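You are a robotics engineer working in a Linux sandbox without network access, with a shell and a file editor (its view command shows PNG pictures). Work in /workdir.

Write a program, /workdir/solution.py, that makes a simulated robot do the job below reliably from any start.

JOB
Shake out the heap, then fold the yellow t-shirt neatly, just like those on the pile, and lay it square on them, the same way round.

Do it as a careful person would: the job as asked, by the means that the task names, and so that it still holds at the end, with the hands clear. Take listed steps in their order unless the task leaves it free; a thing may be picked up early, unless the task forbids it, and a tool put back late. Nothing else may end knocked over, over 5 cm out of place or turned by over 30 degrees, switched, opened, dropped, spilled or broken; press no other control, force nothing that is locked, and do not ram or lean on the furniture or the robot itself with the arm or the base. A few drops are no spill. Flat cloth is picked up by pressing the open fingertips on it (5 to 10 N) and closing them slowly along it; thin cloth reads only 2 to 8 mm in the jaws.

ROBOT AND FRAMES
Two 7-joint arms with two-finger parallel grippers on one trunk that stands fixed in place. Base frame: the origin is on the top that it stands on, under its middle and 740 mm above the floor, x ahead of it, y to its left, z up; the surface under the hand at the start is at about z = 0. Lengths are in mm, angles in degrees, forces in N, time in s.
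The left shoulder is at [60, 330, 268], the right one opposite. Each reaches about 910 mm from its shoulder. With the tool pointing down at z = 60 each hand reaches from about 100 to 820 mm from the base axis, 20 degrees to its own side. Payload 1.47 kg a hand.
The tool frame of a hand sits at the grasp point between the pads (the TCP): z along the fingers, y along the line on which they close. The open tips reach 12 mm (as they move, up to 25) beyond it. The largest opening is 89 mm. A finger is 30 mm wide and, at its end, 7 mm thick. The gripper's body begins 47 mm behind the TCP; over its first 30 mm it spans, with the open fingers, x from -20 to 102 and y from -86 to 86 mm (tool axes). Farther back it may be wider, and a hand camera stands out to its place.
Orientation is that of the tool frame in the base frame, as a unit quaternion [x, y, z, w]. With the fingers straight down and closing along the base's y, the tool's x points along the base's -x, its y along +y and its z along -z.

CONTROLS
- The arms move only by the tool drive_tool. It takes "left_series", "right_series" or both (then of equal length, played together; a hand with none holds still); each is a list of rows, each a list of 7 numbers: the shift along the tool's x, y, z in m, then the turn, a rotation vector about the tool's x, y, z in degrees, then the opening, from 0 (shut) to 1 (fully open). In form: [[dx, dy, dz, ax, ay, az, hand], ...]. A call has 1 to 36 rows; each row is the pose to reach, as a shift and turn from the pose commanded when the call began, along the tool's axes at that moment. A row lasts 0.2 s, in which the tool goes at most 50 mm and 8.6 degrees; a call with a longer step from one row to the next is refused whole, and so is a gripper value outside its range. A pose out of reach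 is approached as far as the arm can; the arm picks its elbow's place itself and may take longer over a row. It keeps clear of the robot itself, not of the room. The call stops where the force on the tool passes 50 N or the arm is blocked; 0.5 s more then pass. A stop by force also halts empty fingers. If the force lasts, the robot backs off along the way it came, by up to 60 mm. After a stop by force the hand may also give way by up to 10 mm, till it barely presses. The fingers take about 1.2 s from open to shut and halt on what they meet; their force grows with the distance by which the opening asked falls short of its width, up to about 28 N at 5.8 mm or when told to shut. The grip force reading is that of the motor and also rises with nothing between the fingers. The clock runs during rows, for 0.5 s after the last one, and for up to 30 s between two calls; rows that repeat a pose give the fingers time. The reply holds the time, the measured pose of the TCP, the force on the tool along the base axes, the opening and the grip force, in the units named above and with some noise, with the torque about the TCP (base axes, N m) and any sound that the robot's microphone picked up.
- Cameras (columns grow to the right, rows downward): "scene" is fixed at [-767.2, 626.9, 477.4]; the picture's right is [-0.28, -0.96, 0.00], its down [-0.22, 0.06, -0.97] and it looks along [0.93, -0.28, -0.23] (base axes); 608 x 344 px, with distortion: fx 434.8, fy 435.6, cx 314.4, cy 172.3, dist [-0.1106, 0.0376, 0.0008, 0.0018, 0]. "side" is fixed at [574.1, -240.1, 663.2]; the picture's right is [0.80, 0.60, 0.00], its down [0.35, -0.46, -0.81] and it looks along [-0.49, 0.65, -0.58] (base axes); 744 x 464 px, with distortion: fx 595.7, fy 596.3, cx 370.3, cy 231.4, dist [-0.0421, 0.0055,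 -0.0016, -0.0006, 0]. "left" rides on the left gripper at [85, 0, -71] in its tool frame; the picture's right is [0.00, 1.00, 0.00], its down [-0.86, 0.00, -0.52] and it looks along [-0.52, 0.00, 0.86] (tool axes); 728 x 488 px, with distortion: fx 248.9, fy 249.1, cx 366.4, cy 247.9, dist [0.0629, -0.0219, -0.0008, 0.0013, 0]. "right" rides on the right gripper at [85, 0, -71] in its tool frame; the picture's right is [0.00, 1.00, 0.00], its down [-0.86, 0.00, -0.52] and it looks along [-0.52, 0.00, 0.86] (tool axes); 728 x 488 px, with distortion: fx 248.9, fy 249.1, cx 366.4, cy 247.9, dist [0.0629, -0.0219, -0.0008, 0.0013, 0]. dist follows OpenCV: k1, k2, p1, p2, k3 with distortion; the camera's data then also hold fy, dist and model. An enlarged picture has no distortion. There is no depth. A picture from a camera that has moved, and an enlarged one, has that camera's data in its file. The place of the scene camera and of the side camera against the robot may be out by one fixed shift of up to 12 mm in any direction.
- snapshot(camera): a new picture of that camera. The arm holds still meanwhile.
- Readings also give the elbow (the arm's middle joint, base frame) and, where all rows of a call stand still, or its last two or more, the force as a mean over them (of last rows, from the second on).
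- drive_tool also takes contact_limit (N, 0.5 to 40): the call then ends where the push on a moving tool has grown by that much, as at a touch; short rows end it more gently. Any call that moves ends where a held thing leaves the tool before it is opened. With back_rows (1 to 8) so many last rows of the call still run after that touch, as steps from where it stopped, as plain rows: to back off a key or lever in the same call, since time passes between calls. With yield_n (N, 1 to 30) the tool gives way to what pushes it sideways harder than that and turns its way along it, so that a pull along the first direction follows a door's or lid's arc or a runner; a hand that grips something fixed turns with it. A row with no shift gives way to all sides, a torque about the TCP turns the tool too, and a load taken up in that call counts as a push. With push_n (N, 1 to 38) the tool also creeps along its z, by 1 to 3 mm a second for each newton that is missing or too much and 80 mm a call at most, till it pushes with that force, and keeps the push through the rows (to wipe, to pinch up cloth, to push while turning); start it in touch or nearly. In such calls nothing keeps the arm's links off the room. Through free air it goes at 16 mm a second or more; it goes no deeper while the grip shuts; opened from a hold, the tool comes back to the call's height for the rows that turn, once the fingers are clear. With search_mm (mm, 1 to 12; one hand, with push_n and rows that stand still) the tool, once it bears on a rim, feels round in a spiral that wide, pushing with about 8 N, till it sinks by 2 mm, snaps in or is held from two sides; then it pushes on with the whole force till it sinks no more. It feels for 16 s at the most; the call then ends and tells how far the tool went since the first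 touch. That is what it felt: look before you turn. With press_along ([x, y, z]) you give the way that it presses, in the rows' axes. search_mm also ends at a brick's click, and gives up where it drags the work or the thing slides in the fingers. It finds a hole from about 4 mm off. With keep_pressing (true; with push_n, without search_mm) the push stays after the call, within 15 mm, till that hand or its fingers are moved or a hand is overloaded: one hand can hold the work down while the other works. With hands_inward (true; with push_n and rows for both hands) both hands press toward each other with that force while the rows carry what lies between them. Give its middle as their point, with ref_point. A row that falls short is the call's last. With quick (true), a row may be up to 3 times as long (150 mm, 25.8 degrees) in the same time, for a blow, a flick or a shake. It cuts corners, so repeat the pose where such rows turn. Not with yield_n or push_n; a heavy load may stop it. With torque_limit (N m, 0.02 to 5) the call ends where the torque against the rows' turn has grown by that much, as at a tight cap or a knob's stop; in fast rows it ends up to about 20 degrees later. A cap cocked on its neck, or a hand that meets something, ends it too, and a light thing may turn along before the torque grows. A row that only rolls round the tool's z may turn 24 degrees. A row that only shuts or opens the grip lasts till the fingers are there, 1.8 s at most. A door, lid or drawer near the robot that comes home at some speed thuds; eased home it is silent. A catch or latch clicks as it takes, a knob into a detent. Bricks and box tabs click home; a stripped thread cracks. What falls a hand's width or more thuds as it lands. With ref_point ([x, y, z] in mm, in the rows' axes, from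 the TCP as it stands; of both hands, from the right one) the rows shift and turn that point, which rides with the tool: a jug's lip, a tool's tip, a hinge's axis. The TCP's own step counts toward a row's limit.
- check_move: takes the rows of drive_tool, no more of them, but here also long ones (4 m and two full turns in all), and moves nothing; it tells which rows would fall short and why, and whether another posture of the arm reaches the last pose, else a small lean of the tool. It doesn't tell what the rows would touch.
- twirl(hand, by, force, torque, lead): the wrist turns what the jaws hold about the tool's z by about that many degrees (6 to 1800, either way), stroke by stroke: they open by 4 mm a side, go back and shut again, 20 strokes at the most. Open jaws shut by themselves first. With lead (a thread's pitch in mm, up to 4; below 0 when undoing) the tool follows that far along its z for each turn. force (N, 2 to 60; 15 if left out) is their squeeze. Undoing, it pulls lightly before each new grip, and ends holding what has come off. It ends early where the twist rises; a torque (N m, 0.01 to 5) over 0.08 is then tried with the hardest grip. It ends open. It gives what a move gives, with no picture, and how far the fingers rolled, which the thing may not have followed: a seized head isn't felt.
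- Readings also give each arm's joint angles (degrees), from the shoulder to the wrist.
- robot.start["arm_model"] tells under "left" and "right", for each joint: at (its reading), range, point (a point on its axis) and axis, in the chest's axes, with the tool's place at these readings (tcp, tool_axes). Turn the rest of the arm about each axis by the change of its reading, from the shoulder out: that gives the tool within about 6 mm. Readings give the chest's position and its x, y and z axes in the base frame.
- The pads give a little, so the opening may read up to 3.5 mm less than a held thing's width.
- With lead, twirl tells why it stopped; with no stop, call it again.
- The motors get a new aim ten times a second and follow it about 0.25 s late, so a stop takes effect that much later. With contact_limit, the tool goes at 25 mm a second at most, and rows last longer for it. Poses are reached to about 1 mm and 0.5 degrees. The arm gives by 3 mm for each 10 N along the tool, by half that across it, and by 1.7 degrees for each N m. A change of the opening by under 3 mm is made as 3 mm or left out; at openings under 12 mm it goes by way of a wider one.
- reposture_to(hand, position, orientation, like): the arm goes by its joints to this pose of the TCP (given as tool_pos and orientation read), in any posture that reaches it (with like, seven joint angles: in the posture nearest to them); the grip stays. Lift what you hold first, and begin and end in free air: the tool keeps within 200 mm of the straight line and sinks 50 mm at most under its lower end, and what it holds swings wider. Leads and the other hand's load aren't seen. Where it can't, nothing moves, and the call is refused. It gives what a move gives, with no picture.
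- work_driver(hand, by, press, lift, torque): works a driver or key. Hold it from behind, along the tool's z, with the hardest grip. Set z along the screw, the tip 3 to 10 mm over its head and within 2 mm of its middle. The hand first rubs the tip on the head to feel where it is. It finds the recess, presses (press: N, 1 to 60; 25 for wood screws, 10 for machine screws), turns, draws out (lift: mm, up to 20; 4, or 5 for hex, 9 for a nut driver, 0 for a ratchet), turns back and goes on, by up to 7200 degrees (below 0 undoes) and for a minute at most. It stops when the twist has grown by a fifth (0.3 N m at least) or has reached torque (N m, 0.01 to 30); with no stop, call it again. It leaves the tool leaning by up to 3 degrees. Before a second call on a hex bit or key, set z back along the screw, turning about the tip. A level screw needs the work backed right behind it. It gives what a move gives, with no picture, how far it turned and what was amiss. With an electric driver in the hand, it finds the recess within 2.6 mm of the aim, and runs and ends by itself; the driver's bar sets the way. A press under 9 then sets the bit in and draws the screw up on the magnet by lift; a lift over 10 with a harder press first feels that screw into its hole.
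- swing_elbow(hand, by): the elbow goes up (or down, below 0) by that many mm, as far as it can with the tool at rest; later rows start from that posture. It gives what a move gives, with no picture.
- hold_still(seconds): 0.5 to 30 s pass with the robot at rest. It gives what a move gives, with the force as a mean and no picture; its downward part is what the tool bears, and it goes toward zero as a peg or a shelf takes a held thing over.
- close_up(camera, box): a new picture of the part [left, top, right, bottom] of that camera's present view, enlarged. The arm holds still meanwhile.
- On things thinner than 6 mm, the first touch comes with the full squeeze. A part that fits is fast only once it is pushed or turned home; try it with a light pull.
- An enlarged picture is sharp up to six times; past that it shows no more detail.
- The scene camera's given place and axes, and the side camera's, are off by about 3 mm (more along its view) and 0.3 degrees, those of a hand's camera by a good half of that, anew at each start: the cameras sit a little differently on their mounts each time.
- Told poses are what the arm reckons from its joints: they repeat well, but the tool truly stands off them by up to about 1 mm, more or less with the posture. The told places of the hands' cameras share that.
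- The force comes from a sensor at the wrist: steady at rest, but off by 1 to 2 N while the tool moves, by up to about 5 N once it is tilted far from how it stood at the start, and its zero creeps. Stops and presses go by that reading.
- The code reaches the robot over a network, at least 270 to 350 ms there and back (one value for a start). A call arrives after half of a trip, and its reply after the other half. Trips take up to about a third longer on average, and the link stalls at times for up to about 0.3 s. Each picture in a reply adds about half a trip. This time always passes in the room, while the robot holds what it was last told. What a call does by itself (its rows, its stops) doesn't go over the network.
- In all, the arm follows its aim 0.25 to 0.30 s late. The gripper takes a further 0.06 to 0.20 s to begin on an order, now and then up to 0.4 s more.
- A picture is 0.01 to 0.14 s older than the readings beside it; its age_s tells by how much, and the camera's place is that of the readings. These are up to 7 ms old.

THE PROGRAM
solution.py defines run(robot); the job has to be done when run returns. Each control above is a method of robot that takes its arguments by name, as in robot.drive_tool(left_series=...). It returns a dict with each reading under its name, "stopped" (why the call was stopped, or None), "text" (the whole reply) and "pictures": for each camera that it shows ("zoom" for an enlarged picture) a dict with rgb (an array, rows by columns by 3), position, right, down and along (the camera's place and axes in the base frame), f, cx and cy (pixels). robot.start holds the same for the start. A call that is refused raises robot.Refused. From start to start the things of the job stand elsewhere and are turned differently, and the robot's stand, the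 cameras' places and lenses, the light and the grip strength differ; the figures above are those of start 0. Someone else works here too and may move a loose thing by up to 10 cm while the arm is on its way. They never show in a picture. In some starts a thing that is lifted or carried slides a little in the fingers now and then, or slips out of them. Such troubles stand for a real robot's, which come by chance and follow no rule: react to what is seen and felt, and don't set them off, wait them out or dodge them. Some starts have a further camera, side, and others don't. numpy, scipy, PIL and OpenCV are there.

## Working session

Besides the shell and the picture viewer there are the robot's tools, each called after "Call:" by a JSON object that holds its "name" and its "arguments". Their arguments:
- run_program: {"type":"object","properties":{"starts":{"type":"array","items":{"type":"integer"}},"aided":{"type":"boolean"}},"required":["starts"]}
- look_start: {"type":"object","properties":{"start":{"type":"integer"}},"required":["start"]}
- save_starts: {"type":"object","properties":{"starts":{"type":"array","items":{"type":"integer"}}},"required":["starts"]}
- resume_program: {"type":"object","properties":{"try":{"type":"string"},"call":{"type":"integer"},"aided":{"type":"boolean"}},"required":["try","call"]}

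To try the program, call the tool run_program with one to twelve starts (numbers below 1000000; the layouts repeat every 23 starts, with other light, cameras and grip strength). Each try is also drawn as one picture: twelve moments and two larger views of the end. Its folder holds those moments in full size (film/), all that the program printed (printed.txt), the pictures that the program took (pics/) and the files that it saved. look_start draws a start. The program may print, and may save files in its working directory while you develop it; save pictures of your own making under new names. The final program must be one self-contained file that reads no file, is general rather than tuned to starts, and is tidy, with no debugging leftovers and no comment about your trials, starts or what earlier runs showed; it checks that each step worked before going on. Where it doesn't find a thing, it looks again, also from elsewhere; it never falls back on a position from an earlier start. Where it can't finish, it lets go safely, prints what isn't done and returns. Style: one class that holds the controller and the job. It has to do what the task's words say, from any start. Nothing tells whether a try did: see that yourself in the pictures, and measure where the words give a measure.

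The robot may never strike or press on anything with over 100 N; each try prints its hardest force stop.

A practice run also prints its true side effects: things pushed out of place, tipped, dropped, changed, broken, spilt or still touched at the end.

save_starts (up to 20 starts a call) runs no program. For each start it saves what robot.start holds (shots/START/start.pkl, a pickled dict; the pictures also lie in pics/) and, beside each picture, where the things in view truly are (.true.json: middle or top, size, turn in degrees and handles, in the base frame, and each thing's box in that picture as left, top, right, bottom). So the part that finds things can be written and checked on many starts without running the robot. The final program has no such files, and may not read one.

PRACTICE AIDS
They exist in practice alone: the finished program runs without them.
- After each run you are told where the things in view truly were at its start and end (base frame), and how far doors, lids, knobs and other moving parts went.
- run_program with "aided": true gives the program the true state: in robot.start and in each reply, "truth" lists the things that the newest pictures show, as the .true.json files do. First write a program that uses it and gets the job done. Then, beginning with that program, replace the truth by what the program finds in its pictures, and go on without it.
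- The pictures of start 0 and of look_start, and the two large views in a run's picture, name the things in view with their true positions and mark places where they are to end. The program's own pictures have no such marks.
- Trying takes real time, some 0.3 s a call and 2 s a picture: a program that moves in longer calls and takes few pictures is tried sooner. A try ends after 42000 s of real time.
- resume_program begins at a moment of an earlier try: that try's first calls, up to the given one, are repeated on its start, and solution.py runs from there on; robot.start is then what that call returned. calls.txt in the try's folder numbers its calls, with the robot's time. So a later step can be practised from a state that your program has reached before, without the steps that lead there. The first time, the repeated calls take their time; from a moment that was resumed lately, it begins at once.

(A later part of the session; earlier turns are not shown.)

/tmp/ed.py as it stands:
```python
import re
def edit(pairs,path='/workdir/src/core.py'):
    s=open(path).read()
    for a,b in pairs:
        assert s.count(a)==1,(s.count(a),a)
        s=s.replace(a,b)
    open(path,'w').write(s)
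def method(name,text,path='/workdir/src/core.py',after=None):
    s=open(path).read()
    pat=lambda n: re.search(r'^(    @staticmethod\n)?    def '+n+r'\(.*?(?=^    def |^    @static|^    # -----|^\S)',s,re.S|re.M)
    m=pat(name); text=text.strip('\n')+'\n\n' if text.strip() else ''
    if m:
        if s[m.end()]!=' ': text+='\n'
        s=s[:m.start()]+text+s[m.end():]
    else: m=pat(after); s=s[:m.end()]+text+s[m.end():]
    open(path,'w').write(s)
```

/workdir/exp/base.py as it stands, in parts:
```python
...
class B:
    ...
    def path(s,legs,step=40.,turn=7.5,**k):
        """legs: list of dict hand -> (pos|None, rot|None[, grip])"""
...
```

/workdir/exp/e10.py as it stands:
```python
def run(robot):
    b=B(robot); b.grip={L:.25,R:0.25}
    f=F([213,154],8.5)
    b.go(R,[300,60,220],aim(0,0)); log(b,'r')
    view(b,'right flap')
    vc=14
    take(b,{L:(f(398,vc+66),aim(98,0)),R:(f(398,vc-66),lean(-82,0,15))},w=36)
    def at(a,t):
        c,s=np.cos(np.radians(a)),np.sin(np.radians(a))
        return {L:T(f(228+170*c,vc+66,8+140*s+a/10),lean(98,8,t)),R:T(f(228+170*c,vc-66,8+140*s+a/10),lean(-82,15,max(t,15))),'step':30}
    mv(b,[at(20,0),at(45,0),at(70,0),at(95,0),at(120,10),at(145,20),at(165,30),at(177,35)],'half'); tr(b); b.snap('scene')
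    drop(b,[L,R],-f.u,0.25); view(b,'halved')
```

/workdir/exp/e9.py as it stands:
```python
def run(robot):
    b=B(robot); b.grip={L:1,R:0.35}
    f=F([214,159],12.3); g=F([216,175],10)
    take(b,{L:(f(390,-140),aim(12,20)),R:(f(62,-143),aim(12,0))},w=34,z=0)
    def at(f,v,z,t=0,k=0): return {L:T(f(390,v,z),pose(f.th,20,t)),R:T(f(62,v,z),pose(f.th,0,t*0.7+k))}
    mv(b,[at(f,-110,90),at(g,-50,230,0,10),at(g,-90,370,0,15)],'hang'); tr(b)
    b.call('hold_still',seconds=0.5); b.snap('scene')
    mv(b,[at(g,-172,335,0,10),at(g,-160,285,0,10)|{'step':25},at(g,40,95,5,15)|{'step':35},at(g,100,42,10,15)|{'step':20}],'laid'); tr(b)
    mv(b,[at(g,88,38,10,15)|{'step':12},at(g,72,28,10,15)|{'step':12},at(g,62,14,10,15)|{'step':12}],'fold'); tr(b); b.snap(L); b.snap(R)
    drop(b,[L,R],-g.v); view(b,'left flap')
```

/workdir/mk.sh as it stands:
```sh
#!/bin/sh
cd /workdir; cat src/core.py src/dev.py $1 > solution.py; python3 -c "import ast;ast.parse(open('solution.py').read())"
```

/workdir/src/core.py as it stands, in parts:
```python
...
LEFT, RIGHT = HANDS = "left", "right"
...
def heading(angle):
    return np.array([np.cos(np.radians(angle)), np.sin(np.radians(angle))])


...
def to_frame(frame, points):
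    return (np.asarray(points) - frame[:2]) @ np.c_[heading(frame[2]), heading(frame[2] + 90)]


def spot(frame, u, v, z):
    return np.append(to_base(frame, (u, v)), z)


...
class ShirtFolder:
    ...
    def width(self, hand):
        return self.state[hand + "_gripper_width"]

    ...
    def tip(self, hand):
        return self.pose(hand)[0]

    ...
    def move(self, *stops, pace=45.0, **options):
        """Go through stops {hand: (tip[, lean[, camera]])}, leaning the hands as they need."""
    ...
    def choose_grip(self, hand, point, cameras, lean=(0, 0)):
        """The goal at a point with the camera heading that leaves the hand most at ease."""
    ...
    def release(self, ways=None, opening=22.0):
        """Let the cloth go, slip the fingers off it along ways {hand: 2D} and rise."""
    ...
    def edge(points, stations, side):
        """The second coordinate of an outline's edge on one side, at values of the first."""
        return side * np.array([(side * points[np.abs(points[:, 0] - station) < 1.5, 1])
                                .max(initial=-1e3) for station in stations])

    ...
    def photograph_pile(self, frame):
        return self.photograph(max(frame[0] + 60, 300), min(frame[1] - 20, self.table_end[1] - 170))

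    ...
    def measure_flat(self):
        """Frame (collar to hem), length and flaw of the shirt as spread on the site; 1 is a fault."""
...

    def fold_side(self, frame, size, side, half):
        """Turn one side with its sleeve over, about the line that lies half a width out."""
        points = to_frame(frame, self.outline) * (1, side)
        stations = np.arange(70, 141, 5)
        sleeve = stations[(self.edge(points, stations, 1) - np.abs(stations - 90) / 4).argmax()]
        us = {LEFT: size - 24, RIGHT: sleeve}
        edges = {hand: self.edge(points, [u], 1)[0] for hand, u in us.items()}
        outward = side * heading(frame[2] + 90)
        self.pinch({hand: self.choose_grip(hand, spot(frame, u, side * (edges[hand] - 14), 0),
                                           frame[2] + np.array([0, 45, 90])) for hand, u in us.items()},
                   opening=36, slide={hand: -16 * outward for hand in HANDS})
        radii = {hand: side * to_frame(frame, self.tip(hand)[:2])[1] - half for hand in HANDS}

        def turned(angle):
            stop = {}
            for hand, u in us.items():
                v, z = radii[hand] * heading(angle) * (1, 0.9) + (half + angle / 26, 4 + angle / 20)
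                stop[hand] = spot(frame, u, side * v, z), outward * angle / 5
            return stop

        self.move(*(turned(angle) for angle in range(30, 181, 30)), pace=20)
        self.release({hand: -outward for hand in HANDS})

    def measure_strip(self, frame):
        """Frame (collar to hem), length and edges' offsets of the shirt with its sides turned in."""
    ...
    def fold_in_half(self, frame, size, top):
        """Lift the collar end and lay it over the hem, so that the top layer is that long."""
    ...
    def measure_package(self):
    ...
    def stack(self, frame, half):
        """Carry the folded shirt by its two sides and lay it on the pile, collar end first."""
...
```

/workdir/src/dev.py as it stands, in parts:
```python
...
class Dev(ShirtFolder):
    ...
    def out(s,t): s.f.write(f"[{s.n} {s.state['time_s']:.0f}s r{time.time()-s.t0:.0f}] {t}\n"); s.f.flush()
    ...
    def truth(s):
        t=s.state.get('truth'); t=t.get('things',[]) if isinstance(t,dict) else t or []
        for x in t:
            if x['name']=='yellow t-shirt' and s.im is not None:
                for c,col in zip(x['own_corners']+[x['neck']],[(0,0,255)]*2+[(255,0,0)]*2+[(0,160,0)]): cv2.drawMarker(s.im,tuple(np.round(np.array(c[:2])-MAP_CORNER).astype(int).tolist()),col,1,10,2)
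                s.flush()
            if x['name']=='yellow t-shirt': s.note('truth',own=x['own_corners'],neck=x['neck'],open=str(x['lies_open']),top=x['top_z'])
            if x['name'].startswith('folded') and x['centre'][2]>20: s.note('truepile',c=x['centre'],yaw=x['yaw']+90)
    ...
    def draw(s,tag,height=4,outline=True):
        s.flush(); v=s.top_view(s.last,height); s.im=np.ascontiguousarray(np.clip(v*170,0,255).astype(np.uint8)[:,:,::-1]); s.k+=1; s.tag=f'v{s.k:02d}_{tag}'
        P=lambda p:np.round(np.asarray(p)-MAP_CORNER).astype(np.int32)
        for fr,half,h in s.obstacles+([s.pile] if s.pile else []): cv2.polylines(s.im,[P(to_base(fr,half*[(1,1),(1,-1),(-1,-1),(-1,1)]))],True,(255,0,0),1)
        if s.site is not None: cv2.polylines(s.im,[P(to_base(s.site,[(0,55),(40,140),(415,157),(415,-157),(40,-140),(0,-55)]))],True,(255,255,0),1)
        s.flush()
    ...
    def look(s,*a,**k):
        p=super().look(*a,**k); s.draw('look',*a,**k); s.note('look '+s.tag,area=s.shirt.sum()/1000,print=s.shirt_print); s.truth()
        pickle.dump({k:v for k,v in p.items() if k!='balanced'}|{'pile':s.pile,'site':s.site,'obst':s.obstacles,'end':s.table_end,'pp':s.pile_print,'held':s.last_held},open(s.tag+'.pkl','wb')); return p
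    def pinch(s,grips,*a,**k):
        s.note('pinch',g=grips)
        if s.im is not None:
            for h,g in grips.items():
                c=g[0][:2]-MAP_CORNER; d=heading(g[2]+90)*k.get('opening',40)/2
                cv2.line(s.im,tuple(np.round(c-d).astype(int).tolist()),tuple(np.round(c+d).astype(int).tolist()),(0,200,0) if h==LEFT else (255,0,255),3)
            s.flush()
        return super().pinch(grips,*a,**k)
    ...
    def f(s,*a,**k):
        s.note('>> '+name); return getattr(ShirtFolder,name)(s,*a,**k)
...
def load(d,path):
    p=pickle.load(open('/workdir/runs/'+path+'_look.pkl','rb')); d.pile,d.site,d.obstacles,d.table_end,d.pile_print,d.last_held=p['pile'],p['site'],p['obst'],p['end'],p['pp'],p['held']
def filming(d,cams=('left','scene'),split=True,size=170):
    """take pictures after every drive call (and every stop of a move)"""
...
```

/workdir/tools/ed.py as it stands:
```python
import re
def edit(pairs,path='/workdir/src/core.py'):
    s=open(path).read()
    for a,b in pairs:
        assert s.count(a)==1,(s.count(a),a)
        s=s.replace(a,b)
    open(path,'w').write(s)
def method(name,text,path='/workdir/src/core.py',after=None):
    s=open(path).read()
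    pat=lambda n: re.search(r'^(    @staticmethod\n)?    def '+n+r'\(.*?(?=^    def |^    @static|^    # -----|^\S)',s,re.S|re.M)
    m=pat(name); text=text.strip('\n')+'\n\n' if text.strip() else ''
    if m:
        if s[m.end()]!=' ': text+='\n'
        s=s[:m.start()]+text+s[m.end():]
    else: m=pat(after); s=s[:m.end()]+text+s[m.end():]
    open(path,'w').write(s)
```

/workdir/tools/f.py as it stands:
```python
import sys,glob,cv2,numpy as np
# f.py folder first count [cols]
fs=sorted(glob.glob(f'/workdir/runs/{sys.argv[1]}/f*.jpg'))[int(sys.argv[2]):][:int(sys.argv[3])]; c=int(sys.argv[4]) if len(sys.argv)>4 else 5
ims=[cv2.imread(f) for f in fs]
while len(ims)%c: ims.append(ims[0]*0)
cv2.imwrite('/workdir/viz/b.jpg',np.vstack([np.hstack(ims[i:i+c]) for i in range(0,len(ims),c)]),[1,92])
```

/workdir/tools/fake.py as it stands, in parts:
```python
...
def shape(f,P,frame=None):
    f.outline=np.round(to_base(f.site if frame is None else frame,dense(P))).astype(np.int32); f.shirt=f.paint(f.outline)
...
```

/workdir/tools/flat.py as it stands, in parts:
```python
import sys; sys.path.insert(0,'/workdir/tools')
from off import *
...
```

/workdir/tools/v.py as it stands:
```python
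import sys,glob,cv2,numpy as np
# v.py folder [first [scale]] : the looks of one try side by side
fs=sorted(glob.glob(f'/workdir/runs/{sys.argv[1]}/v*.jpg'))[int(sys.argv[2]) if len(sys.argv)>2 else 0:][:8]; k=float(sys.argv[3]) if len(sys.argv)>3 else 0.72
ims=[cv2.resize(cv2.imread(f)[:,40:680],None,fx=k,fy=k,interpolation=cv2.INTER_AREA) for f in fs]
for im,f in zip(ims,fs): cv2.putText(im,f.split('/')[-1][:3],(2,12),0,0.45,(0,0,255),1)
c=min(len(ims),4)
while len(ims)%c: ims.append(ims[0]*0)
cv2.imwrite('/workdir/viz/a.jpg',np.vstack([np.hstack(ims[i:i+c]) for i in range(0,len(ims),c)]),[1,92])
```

```bash
cd /workdir; grep -E "strip|truth" runs/031_start6/log.txt | cut -c1-200; ls runs/031_start6/f*.jpg | wc -l; python3 tools/f.py 031_start6 0 20
```

```text
[1 297s r1] # truth own=[[610,500,3],[652,208,4],[389,118,7],[312,466,1]] neck=[236,265,2] open=0.9 top=35.0
[38 340s r332] # truth own=[[612,507,3],[631,285,16],[363,269,20],[312,466,1]] neck=[240,262,2] open=0.7 top=37.0
[38 340s r332] # strip low=-0.7 high=429.1 left=[147,192,204,212,181,157,158,159,159,161,161,162] right=[-79,-82,-82,-83,-84,-85,-87,-88,-85,-80,-79,-67]
[74 385s r690] # truth own=[[602,426,41],[633,279,15],[369,244,18],[344,256,26]] neck=[248,241,2] open=0.4 top=61.0
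[74 385s r690] # strip low=3.7 high=429.9 left=[32,33,36,38,42,49,56,61,67,75,83,90] right=[-103,-105,-104,-104,-103,-102,-101,-99,-93,-86,-86,-74]
18
```

View /workdir/viz/b.jpg

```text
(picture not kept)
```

```bash
cd /workdir; grep -n -A32 "def flap" exp/e10.py exp/e9.py | cut -c1-220 | head -90; grep -n "flap(" exp/*.py | cut -c1-250; for r in runs/01[0-9]_*; do echo -n "$r $(grep -c flap $r/solution.py) ; "; done
```

```text
exp/e6.py:8:def flap(b,spec,yf,sg,tilt=25):
exp/e6.py:32:    flap(b,{L:(ph[0],ph[1]+13),R:(pr[0],pr[1]+13)},yc-92,-1); view(b,'right flap')
exp/e6.py:35:    flap(b,{L:(p[0],p[1]-13)},yc+92,1); view(b,'left armpit')
runs/010_start7 0 ; runs/011_start7 1 ; runs/012_start7 1 ; runs/013_start7 1 ; runs/014_start7 1 ; runs/015_start7 1 ; runs/016_start7 0 ; runs/017_start7 0 ; runs/018_start7 0 ; runs/019_start7 0 ; 
```

```bash
cd /workdir; sed -n 1,60p exp/e6.py | cut -c1-240; grep -n flap exp/e9.py exp/e10.py | cut -c1-200; sed -n 1,40p exp/e10.py | cut -c1-240; ls runs/013_start7 runs/015_start7 | tr '\n' ' '
```

```text
def own(b): return np.array(b.shirt()['own_corners'],float)[:,:2]
def view(b,tag):
    b.path([{L:([400,220,410],aim(0,14),0.35),R:([330,-130,250],aim(0,0),0.35)}],step=48,turn=8.4); b.log(tag); brief(b)
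    b.call('close_up',camera=L,box=[146,0,586,295])
def release(b,hands,away):
    b.path([{h:(None,None,0.2) for h in hands}])
    b.path([{h:(b.pos(h)+np.array(away)*20+[0,0,20],) for h in hands},{h:(b.pos(h)+np.array(away)*30+[0,0,110],) for h in hands}])
def flap(b,spec,yf,sg,tilt=25):
    """spec: hand -> (x, y of the inner finger); fold at yf; sg: side the flap is on"""
    legs=[]
    for a in (30,60,90,120,150,175):
        c,s=np.cos(np.radians(a)),np.sin(np.radians(a)); t=max(0,(a-60)/115)
        legs.append({h:T([x,yf+(y-yf)*c,10+abs(y-yf)*s*0.85+6*t],lean(0,90*sg,tilt*t)) for h,(x,y) in spec.items()}|{'step':25})
    b.path(legs); b.log('folded'); release(b,list(spec),[0,-sg,0])
def run(robot):
    b=B(robot); b.grip={L:1,R:0.5}
    b.path([{L:([500,340,200],aim(96,0),0.35),R:([520,80,200],aim(96,0),0.35)}])
    grab(b,{L:([533,357],aim(96,0)),R:([565,89],aim(96,0))})
    yc=222; hw=134
    def at(x,z): return {L:T([x,yc+hw,z],aim(90,0)),R:T([x,yc-hw,z],lean(90,50,12))}
    b.path([at(530,100),at(400,270),at(290,430)]); b.log('hang'); brief(b)
    b.path([at(290,470),at(290,400),at(290,400),at(290,470),at(290,470),at(290,400),at(290,400),at(270,450)],step=140,quick=True); b.log('shaken'); brief(b)
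    b.snap('scene'); b.snap(L); b.snap(R)
    b.path([at(215,420),at(250,365)|{'step':30},at(560,62)|{'step':35},at(603,10)|{'step':20}]); b.log('laid'); brief(b)
    release(b,[L,R],[1,0,0]); view(b,'flat')
    c=own(b); hr,hl=c[0],c[1]; sl,sr=c[2],c[3]
    if hr[1]>hl[1]: hr,hl,sl,sr=hl,hr,sr,sl
    yc=(hr[1]+hl[1])/2; print('yc',yc)
    pr=sr+[12,28]; ph=hr+[-20,20]
    b.path([{L:([ph[0],ph[1]+30,170],aim(0,0)),R:([pr[0],pr[1],170],aim(0,0))}])
    grab(b,{L:(ph,aim(0,0)),R:(pr,aim(0,0))})
    flap(b,{L:(ph[0],ph[1]+13),R:(pr[0],pr[1]+13)},yc-92,-1); view(b,'right flap')
    c=own(b); p=[hl[0]-250,yc+140]
    b.path([{L:([p[0],p[1],170],aim(0,0))}]); grab(b,{L:(p,aim(0,0))})
    flap(b,{L:(p[0],p[1]-13)},yc+92,1); view(b,'left armpit')
exp/e9.py:10:    drop(b,[L,R],-g.v); view(b,'left flap')
exp/e10.py:5:    view(b,'right flap')
def run(robot):
    b=B(robot); b.grip={L:.25,R:0.25}
    f=F([213,154],8.5)
    b.go(R,[300,60,220],aim(0,0)); log(b,'r')
    view(b,'right flap')
    vc=14
    take(b,{L:(f(398,vc+66),aim(98,0)),R:(f(398,vc-66),lean(-82,0,15))},w=36)
    def at(a,t):
        c,s=np.cos(np.radians(a)),np.sin(np.radians(a))
        return {L:T(f(228+170*c,vc+66,8+140*s+a/10),lean(98,8,t)),R:T(f(228+170*c,vc-66,8+140*s+a/10),lean(-82,15,max(t,15))),'step':30}
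    mv(b,[at(20,0),at(45,0),at(70,0),at(95,0),at(120,10),at(145,20),at(165,30),at(177,35)],'half'); tr(b); b.snap('scene')
    drop(b,[L,R],-f.u,0.25); view(b,'halved')
runs/013_start7: calls.txt film film.png pics printed.txt solution.py  runs/015_start7: calls.txt film film.png pics printed.txt solution.py 
```

```bash
cd /workdir; grep -B2 -E "shot 1[0-7]" runs/031_start6/log.txt | grep drive | cut -c1-140; python3 - <<'E'
import glob,json,cv2,numpy as np
fs=[f for f in sorted(glob.glob('/workdir/runs/031_start6/pics/*zoom.png'),key=lambda f:int(f.split('/')[-1].split('_')[0])) if json.load(open(f[:-3]+'json'))['position'][1]<0]
print(len(fs),json.load(open(fs[0][:-3]+'json')))
ims=[cv2.imread(f) for f in fs[10:14]]
ims=[cv2.convertScaleAbs(i,alpha=1.4) for i in ims]
cv2.imwrite('/workdir/viz/b.jpg',np.vstack([np.hstack(ims[:2]),np.hstack(ims[2:])]))
E
```

```text
[43 351s r355]   l[585,474,4]t0 F1 w3.1 r[332,487,17]t52 F0 w3.6 [-16,31,1,111,-1,38,-4] [82,76,-20,57,-2,-1,32] drive push_n 
[44 354s r379]   l[586,469,22]t6 F1 w2.9 r[326,473,51]t37 F0 w3.6 [-10,28,-3,111,-7,40,4] [68,67,6,54,-2,22,14] drive  
[47 356s r411]   l[588,458,37]t12 F1 w2.9 r[332,437,85]t32 F1 w3.6 [-4,28,-6,110,-13,44,11] [62,58,12,62,0,30,8] drive  
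[50 360s r453]   l[592,439,43]t18 F1 w2.9 r[342,390,97]t33 F1 w3.6 [2,28,-8,109,-20,47,20] [52,50,20,76,6,28,1] drive  
[53 362s r483]   l[596,421,40]t24 F1 w2.9 r[351,343,88]t29 F1 w3.6 [9,28,-11,112,-28,44,31] [46,45,22,85,7,30,-3] drive  
[56 365s r515]   l[598,409,30]t30 F2 w2.9 r[359,307,58]t30 F1 w3.6 [14,31,-12,109,-32,48,37] [41,44,25,94,9,24,-8] drive  
[59 368s r556]   l[598,405,13]t35 F2 w2.9 r[361,297,18]t36 F6 w3.6 [19,34,-16,111,-40,44,48] [32,50,34,99,12,12,-18] drive  
[62 372s r625]   l[599,405,13]t35 F2 w22.1 r[361,298,21]t36 F3 w21.6 [19,34,-16,111,-40,44,48] [32,50,34,99,12,12,-18] drive  
[65 375s r670]   l[603,384,58]t35 F1 w22.1 r[365,274,58]t35 F0 w21.6 [21,29,-15,110,-38,51,45] [28,42,35,104,14,16,-17] drive  
18 {'position': [541.3, -338.9, 426.6], 'right': [0.8611, 0.5084, 0.0], 'down': [0.1686, -0.2856, -0.9434], 'along': [-0.4796, 0.8124, -0.3316], 'f': 925.2, 'cx': 71.3, 'cy': -29.2, 'age_s': 0.042}
```

View /workdir/viz/b.jpg

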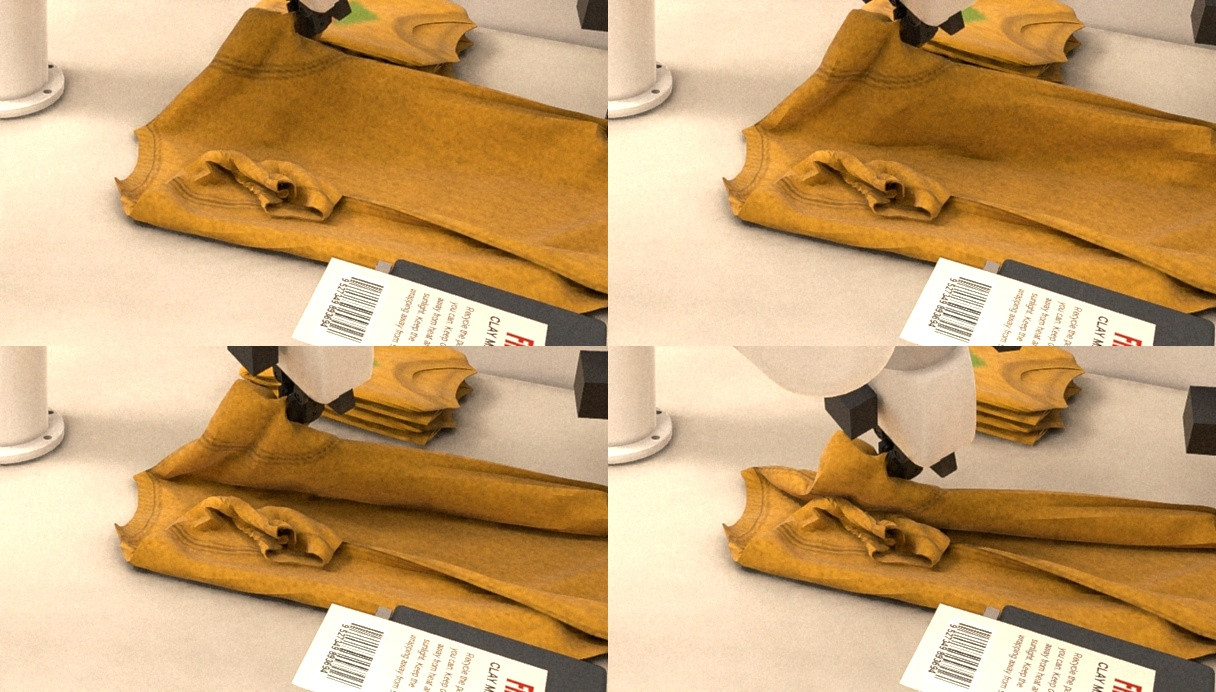

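```bash
cd /workdir; cat > /tmp/e1.py <<'E'
import sys; sys.path.insert(0,'/workdir/tools')
from ed import *
method('fold_side','''
    def fold_side(self, frame, size, side, half):
        """Turn one side with its sleeve over in a taut arc, leaving the edge half a width out."""
        points = to_frame(frame, self.outline) * (1, side)
        us = {LEFT: size - 28, RIGHT: 108}
        edges = dict(zip(us, self.edge(points, us.values(), 1)))
        outward = side * heading(frame[2] + 90)
        self.pinch({hand: self.choose_grip(hand, spot(frame, u, side * (edges[hand] - 15), 0),
                                           frame[2] + np.array([0, 45, 90])) for hand, u in us.items()},
                   opening=36, slide={hand: -14 * outward for hand in HANDS})
        starts = {hand: to_frame(frame, self.tip(hand)[:2]) * (1, side) for hand in HANDS}

        def turned(angle):
            stop = {}
            for hand, (u, start) in starts.items():
                across, up = heading(angle)
                v = half + (start - half) * across + angle / 11 + 10 * up * max(across, 0)
                z = 4 + (start - half + 18) * up + angle / 20
                stop[hand] = spot(frame, u, side * v, z), outward * max(angle - 45, 0) / 4
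            return stop

        self.move(*(turned(angle) for angle in range(30, 181, 30)), pace=20)
        self.release({hand: -outward for hand in HANDS})
''')
E
python3 /tmp/e1.py; cat > src/t2.py <<'E'
def script(d):
    load(d,'029_start6/v09'); d.look(); fr,size,flaw=d.measure_flat(); filming(d,cams=('scene',),size=130); d.focus=spot(fr,200,0,40)
    for side in (-1,1):
        d.fold_side(fr,size,side,94); d.look(); d.measure_strip(fr)
E
./mk.sh src/t2.py
```

```text
(no output)
```

Call:
{"name": "resume_program", "arguments": {"try": "029_start6", "call": 116}}

```text
start 6: the program ran to its end; ended at 380 s after 56 calls; force stops 0; side effects: none; picture: runs/032_start6/film.png
truly, at the start (base frame, mm): yellow t-shirt middle [263.0, 307.0, 28.0], its own corners (two of the hem, then the upper outer ends) [[198.0, 317.0, 2.0], [237.0, 234.0, 2.0], [271.0, 211.0, 1.0], [209.0, 383.0, 1.0]], the middle of its top edge [365.0, 298.0, 2.0], 20% lying open; address label middle [495.0, 90.0, 75.0], turned -90.0 degrees; folded yellow t-shirt middle [338.0, 601.0, 31.0], turned -90.0 degrees; label feeder middle [521.0, 90.0, 38.0], turned -90.0 degrees; folded yellow t-shirt middle [343.0, 600.0, 10.0], turned -90.0 degrees; brown carton left top flap middle [382.0, -75.0, 8.0], turned to 0.0 degrees (shut 90.0, open 0.0); brown carton left wall middle [295.0, -75.0, 8.0], turned to 2.0 degrees (shut 90.0, open 0.0); brown carton front top flap middle [386.0, -105.0, 2.0], turned to 0.0 degrees (shut 90.0, open 0.0); brown carton middle [295.0, -105.0, 2.0], turned -90.0 degrees; brown carton left bottom flap middle [208.0, -75.0, 8.0], turned to 0.0 degrees (shut 90.0, open 0.0); brown carton front bottom flap middle [204.0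, -105.0, 2.0], turned to 0.0 degrees (shut 90.0, open 0.0)
truly, at the end (base frame, mm): yellow t-shirt middle [430.0, 301.0, 10.0], its own corners (two of the hem, then the upper outer ends) [[624.0, 442.0, 22.0], [630.0, 284.0, 12.0], [364.0, 245.0, 21.0], [327.0, 320.0, 11.0]], the middle of its top edge [239.0, 263.0, 2.0], 45% lying open; brown carton back top flap middle [386.0, -265.0, 11.0], turned to 0.0 degrees (shut 90.0, open 0.0); brown carton back wall middle [295.0, -265.0, 11.0], turned to 178.0 degrees (shut 90.0, open 0.0); brown carton back bottom flap middle [204.0, -265.0, 11.0], turned to 0.0 degrees (shut 90.0, open 0.0); brown carton front top flap middle [386.0, -105.0, 2.0], turned to 0.0 degrees (shut 90.0, open 0.0); brown carton middle [295.0, -105.0, 2.0], turned -90.0 degrees; brown carton left top flap middle [382.0, -75.0, 8.0], turned to 0.0 degrees (shut 90.0, open 0.0); brown carton left wall middle [295.0, -75.0, 8.0], turned to 2.0 degrees (shut 90.0, open 0.0); brown carton front bottom flap middle [204.0, -105.0, 2.0], turned to 0.0 degrees (shut 90.0, open 0.0); address label middle [495.0, 90.0, 75.0], turned -90.0 degrees; brown carton left bottom flap middle [208.0, -75.0, 8.0], turned to 0.0 degrees (shut 90.0, open 0.0); label feeder middle [521.0, 90.0, 38.0], turned -90.0 degrees
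truly, parts that move: brown carton left top flap turns from 90 (shut) to 0 (open) degrees: 0 at the start, 0 to 0 on the way, 0 at the end; brown carton left wall turns from 90 (shut) to 0 (open) degrees: 2 at the start, 2 to 2 on the way, 2 at the end; brown carton front top flap turns from 90 (shut) to 0 (open) degrees: 0 at the start, 0 to 0 on the way, 0 at the end; brown carton left bottom flap turns from 90 (shut) to 0 (open) degrees: 0 at the start, 0 to 0 on the way, 0 at the end; brown carton front bottom flap turns from 90 (shut) to 0 (open) degrees: 0 at the start, 0 to 0 on the way, 0 at the end; brown carton back top flap turns from 90 (shut) to 0 (open) degrees: 0 at the start, 0 to 0 on the way, 0 at the end; brown carton back wall turns from 90 (shut) to 0 (open) degrees: 178 at the start, 178 to 178 on the way, 178 at the end; brown carton back bottom flap turns from 90 (shut) to 0 (open) degrees: 0 at the start, 0 to 0 on the way, 0 at the end
```

```bash
cd /workdir; cat > tools/s.sh <<'E'
#!/bin/sh
# s.sh folder firstlook firstshot count : looks and shots in one picture
cd /workdir; grep -E "# (strip|package|hem|setback|flat|placed|edges)|Error|Setback" runs/$1/log.txt | cut -c1-220; python3 tools/v.py $1 ${2:-0} 0.76
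python3 - $1 ${3:-0} ${4:-20} <<'P'
import sys,glob,cv2,numpy as np
a=cv2.imread('viz/a.jpg'); fs=sorted(glob.glob(f'runs/{sys.argv[1]}/f*.jpg'))[int(sys.argv[2]):][:int(sys.argv[3])]
if fs:
    ims=[cv2.convertScaleAbs(cv2.resize(cv2.imread(f),None,fx=.82,fy=.82,interpolation=cv2.INTER_AREA),alpha=1.3) for f in fs]
    while len(ims)%6: ims.append(ims[0]*0)
    b=np.vstack([np.hstack(ims[i:i+6]) for i in range(0,len(ims),6)]); w=max(a.shape[1],b.shape[1])
    cv2.imwrite('viz/a.jpg',np.vstack([np.pad(x,((0,0),(0,w-x.shape[1]),(0,0))) for x in (a,b)]),[1,92])
P
E
chmod +x tools/s.sh; tools/s.sh 032_start6 0 0 18
```

```text
[1 297s r1] # flat frame=[224,267,11] length=418.7 size=0.1 hem=0.0 sides=0.1 neck=0.3 collar=0.1 skew=0.4 slope=0.6 sleeves=-0.2
[29 340s r319] # strip low=0.9 high=427.6 left=[142,190,201,212,190,152,152,153,152,152,152,151] right=[-83,-87,-85,-86,-89,-90,-89,-86,-83,-74,-86,-77]
[56 379s r603] # strip low=3.8 high=436.7 left=[53,59,60,68,74,76,77,81,86,90,89,94] right=[-82,-84,-82,-83,-86,-86,-84,-81,-78,-78,-83,-66]
```

View /workdir/viz/a.jpg

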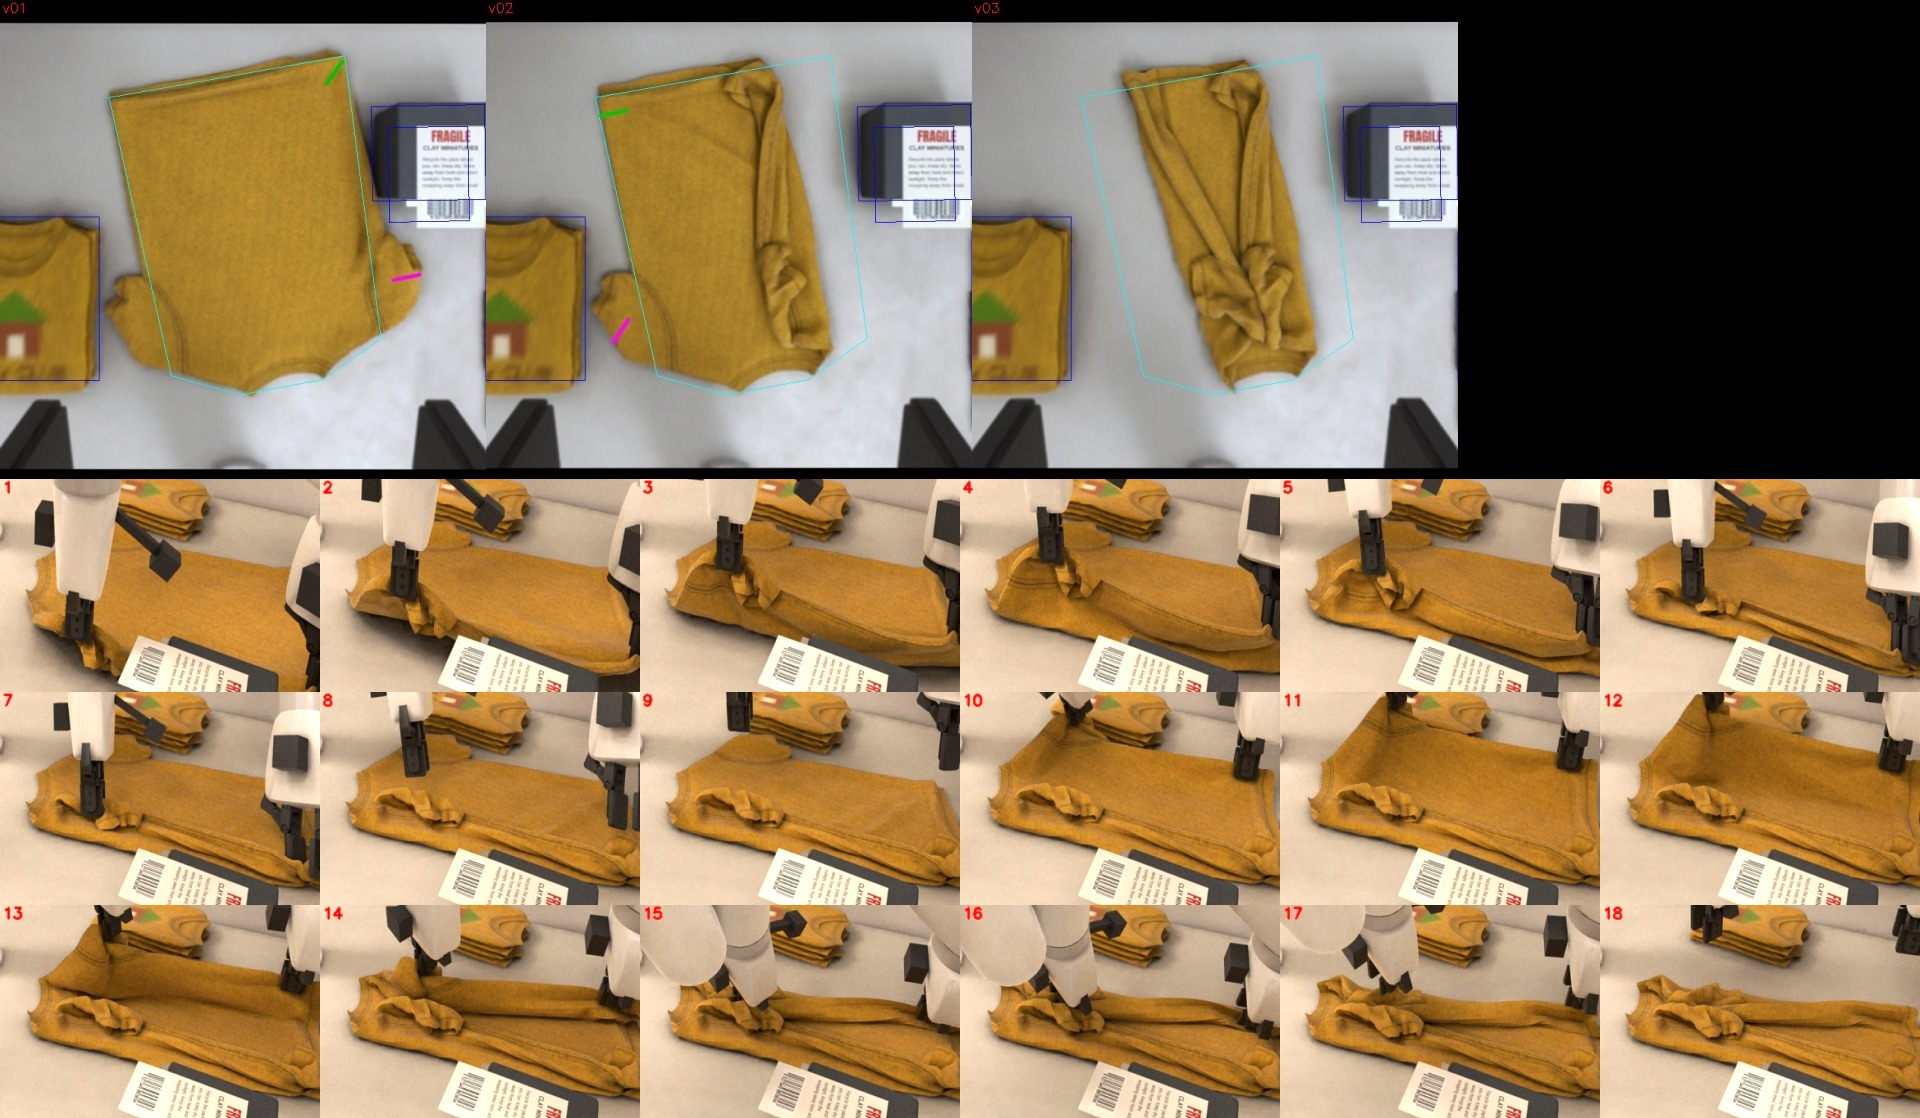

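```bash
cd /workdir; cat > /tmp/e1.py <<'E'
import sys; sys.path.insert(0,'/workdir/tools')
from ed import *
method('fold_side','''
    def fold_side(self, frame, size, side, half):
        """Peel one side with its sleeve over, low, so that the fold rolls in to half a width."""
        points = to_frame(frame, self.outline) * (1, side)
        us = {LEFT: size - 28, RIGHT: 118}
        edges = dict(zip(us, self.edge(points, us.values(), 1)))
        outward = side * heading(frame[2] + 90)
        self.pinch({hand: self.choose_grip(hand, spot(frame, u, side * (edges[hand] - 15), 0),
                                           frame[2] + np.array([0, 45, 90])) for hand, u in us.items()},
                   opening=36, slide={hand: -14 * outward for hand in HANDS})
        starts = {hand: to_frame(frame, self.tip(hand)[:2]) * (1, side) for hand in HANDS}

        def peeled(part, z, lean):
            return {hand: (spot(frame, u, side * (v - 2 * part * (v - half - 8)), z), lean * outward)
                    for hand, (u, v) in starts.items()}

        self.move(peeled(0.04, 26, 10), peeled(0.2, 42, 30), peeled(0.45, 48, 45), peeled(0.7, 45, 50),
                  peeled(0.92, 34, 50), peeled(1, 18, 45), pace=20)
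        self.release({hand: -outward for hand in HANDS})
''')
E
python3 /tmp/e1.py; ./mk.sh src/t2.py
```

```text
(no output)
```

Call:
{"name": "resume_program", "arguments": {"try": "029_start6", "call": 116}}

```text
start 6: the program ran to its end; ended at 379 s after 56 calls; force stops 0; side effects: none; picture: runs/033_start6/film.png
truly, at the start (base frame, mm): yellow t-shirt middle [263.0, 307.0, 28.0], its own corners (two of the hem, then the upper outer ends) [[198.0, 317.0, 2.0], [237.0, 234.0, 2.0], [271.0, 211.0, 1.0], [209.0, 383.0, 1.0]], the middle of its top edge [365.0, 298.0, 2.0], 20% lying open; address label middle [495.0, 90.0, 75.0], turned -90.0 degrees; folded yellow t-shirt middle [338.0, 601.0, 31.0], turned -90.0 degrees; label feeder middle [521.0, 90.0, 38.0], turned -90.0 degrees; folded yellow t-shirt middle [343.0, 600.0, 10.0], turned -90.0 degrees; brown carton left top flap middle [382.0, -75.0, 8.0], turned to 0.0 degrees (shut 90.0, open 0.0); brown carton left wall middle [295.0, -75.0, 8.0], turned to 2.0 degrees (shut 90.0, open 0.0); brown carton front top flap middle [386.0, -105.0, 2.0], turned to 0.0 degrees (shut 90.0, open 0.0); brown carton middle [295.0, -105.0, 2.0], turned -90.0 degrees; brown carton left bottom flap middle [208.0, -75.0, 8.0], turned to 0.0 degrees (shut 90.0, open 0.0); brown carton front bottom flap middle [204.0, -105.0, 2.0], turned to 0.0 degrees (shut 90.0, open 0.0)
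truly, at the end (base frame, mm): yellow t-shirt middle [431.0, 300.0, 9.0], its own corners (two of the hem, then the upper outer ends) [[636.0, 401.0, 14.0], [633.0, 278.0, 14.0], [364.0, 251.0, 17.0], [327.0, 319.0, 11.0]], the middle of its top edge [240.0, 258.0, 2.0], 50% lying open; brown carton back top flap middle [386.0, -265.0, 11.0], turned to 0.0 degrees (shut 90.0, open 0.0); brown carton back wall middle [295.0, -265.0, 11.0], turned to 178.0 degrees (shut 90.0, open 0.0); brown carton back bottom flap middle [204.0, -265.0, 11.0], turned to 0.0 degrees (shut 90.0, open 0.0); brown carton front top flap middle [386.0, -105.0, 2.0], turned to 0.0 degrees (shut 90.0, open 0.0); brown carton middle [295.0, -105.0, 2.0], turned -90.0 degrees; brown carton left top flap middle [382.0, -75.0, 8.0], turned to 0.0 degrees (shut 90.0, open 0.0); brown carton left wall middle [295.0, -75.0, 8.0], turned to 2.0 degrees (shut 90.0, open 0.0); brown carton front bottom flap middle [204.0, -105.0, 2.0], turned to 0.0 degrees (shut 90.0, open 0.0); address label middle [495.0, 90.0, 75.0], turned -90.0 degrees; brown carton left bottom flap middle [208.0, -75.0, 8.0], turned to 0.0 degrees (shut 90.0, open 0.0); label feeder middle [521.0, 90.0, 38.0], turned -90.0 degrees
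truly, parts that move: brown carton left top flap turns from 90 (shut) to 0 (open) degrees: 0 at the start, 0 to 0 on the way, 0 at the end; brown carton left wall turns from 90 (shut) to 0 (open) degrees: 2 at the start, 2 to 2 on the way, 2 at the end; brown carton front top flap turns from 90 (shut) to 0 (open) degrees: 0 at the start, 0 to 0 on the way, 0 at the end; brown carton left bottom flap turns from 90 (shut) to 0 (open) degrees: 0 at the start, 0 to 0 on the way, 0 at the end; brown carton front bottom flap turns from 90 (shut) to 0 (open) degrees: 0 at the start, 0 to 0 on the way, 0 at the end; brown carton back top flap turns from 90 (shut) to 0 (open) degrees: 0 at the start, 0 to 0 on the way, 0 at the end; brown carton back wall turns from 90 (shut) to 0 (open) degrees: 178 at the start, 178 to 178 on the way, 178 at the end; brown carton back bottom flap turns from 90 (shut) to 0 (open) degrees: 0 at the start, 0 to 0 on the way, 0 at the end
```

```bash
cd /workdir; tools/s.sh 033_start6 0 0 18
```

```text
[1 297s r1] # flat frame=[224,267,11] length=418.7 size=0.1 hem=0.0 sides=0.1 neck=0.3 collar=0.1 skew=0.4 slope=0.6 sleeves=-0.2
[29 337s r229] # strip low=-1.3 high=430.9 left=[144,193,203,212,185,157,157,158,158,158,158,158] right=[-86,-90,-92,-93,-94,-95,-95,-95,-93,-89,-80,-74]
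[56 378s r454] # strip low=-0.4 high=431.4 left=[60,68,72,75,80,85,89,92,95,98,101,104] right=[-93,-96,-97,-98,-98,-97,-97,-96,-94,-89,-78,-73]
```

View /workdir/viz/a.jpg

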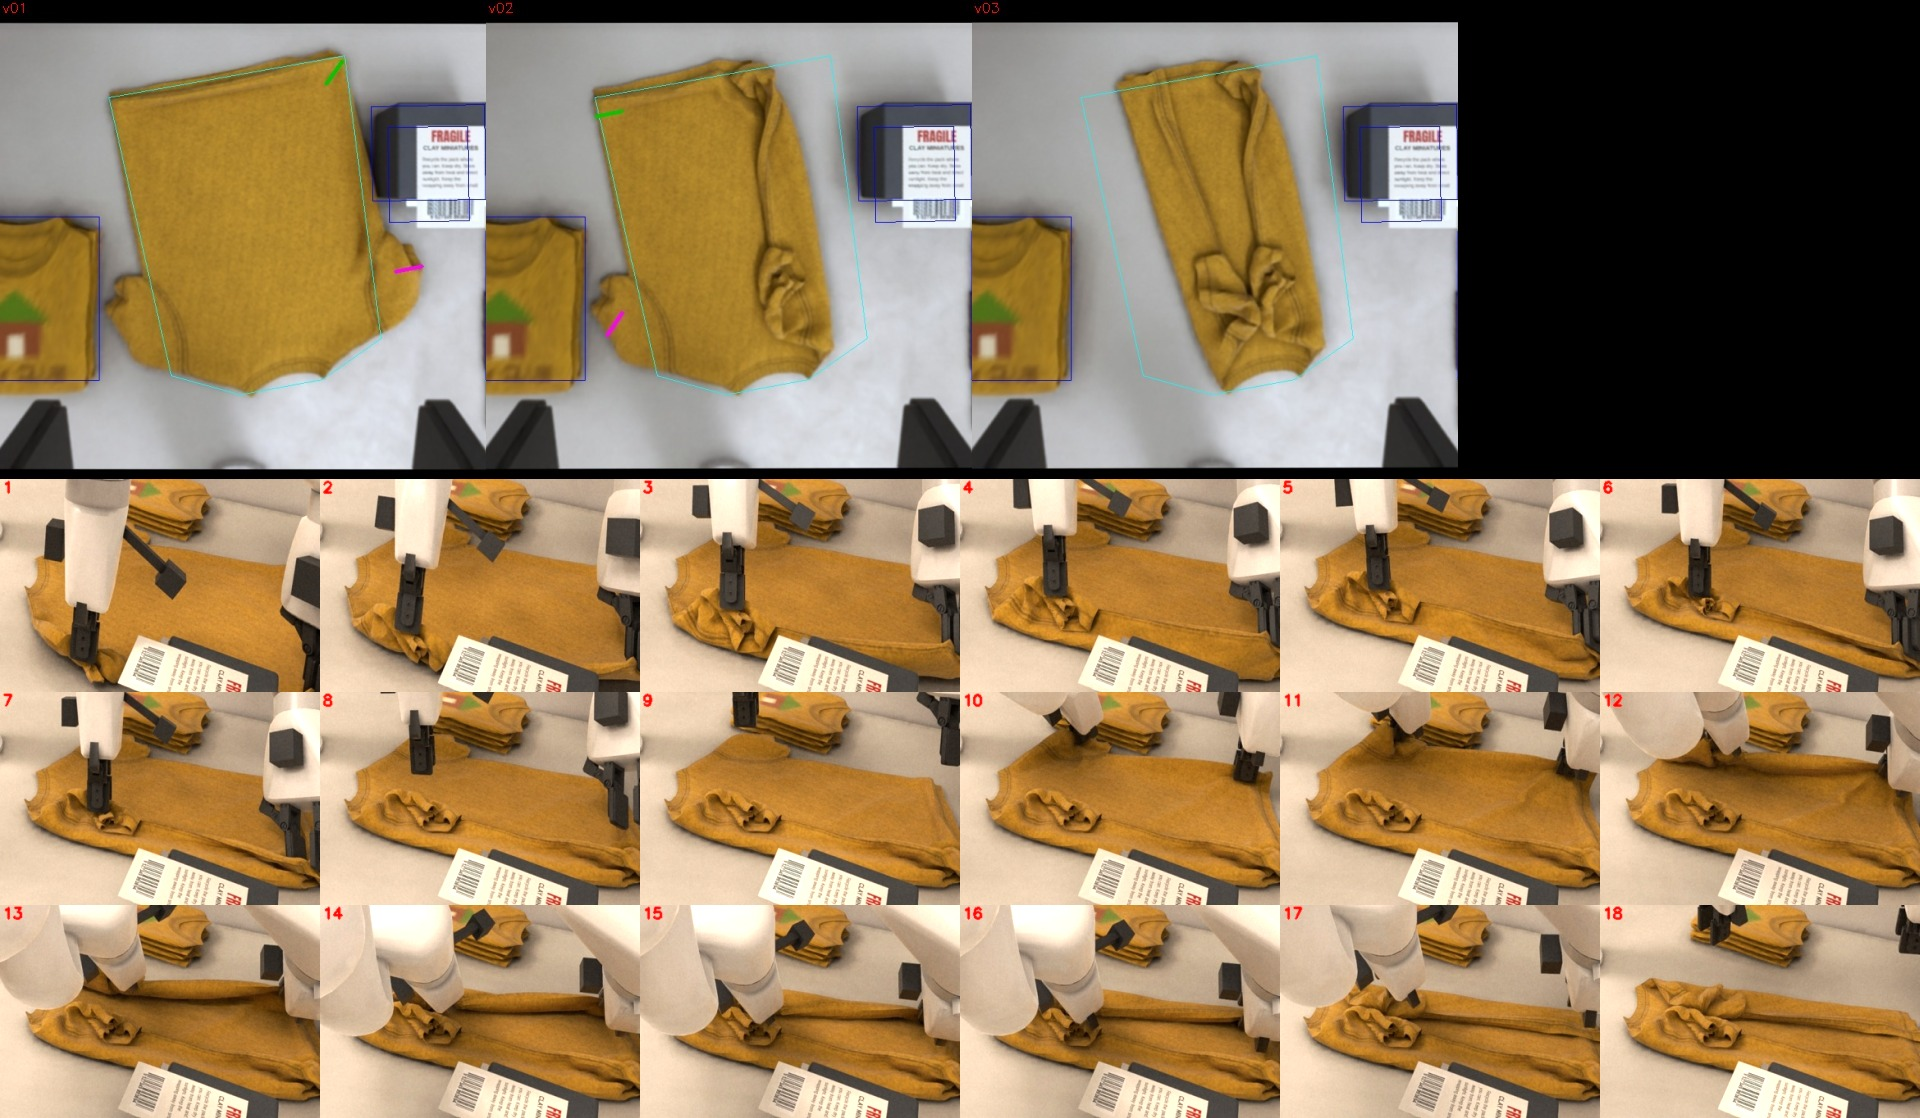

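```bash
cd /workdir; cat > /tmp/e1.py <<'E'
import sys; sys.path.insert(0,'/workdir/tools')
from ed import *
method('fold_side','''
    def fold_side(self, frame, size, side, half):
        """Peel one side with its sleeve over, low, so that the fold rolls in to half a width."""
        points = to_frame(frame, self.outline) * (1, side)
        outward = side * heading(frame[2] + 90)
        grips = {hand: self.choose_grip(hand, spot(frame, u, side * (self.edge(points, [u], 1)[0] - 15), 0),
                                        frame[2] + np.array(turns))
                 for hand, u, turns in ((LEFT, size - 28, [0]), (RIGHT, 114, [0, 25, 50]))}
        self.pinch(grips, opening=36, slide={hand: -14 * outward for hand in HANDS})
        starts = {hand: to_frame(frame, self.tip(hand)[:2]) * (1, side) for hand in HANDS}
        # The bend takes up cloth, and fingers set askew hold it further in.
        folds = {hand: half + 7 + 0.42 * (grips[hand][2] - frame[2]) for hand in HANDS}

        def peeled(part, z, lean):
            return {hand: (spot(frame, u, side * (v - 2 * part * (v - folds[hand])), z), lean * outward)
                    for hand, (u, v) in starts.items()}

        self.move(peeled(0.04, 26, 10), peeled(0.2, 42, 30), peeled(0.45, 48, 45), peeled(0.7, 45, 50),
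                  peeled(0.92, 34, 50), peeled(1, 18, 45), pace=20)
        self.release({hand: -outward for hand in HANDS})
''')
E
python3 /tmp/e1.py; cat > src/t2.py <<'E'
def script(d):
    load(d,'029_start6/v09'); d.look(); fr,size,flaw=d.measure_flat()
    for side in (-1,1):
        d.fold_side(fr,size,side,94); d.look(); st,size2,w=d.measure_strip(fr)
    filming(d,cams=('scene',),size=170); d.focus=spot(fr,180,0,90)
    d.fold_in_half(st,size2,224); fr,half,mark=d.measure_package(); d.focus=np.array([380,450,60]); d.stack(fr,half); d.photograph_pile(d.pile[0]); d.draw('end',50,False); d.truth()
E
./mk.sh src/t2.py
```

```text
(no output)
```

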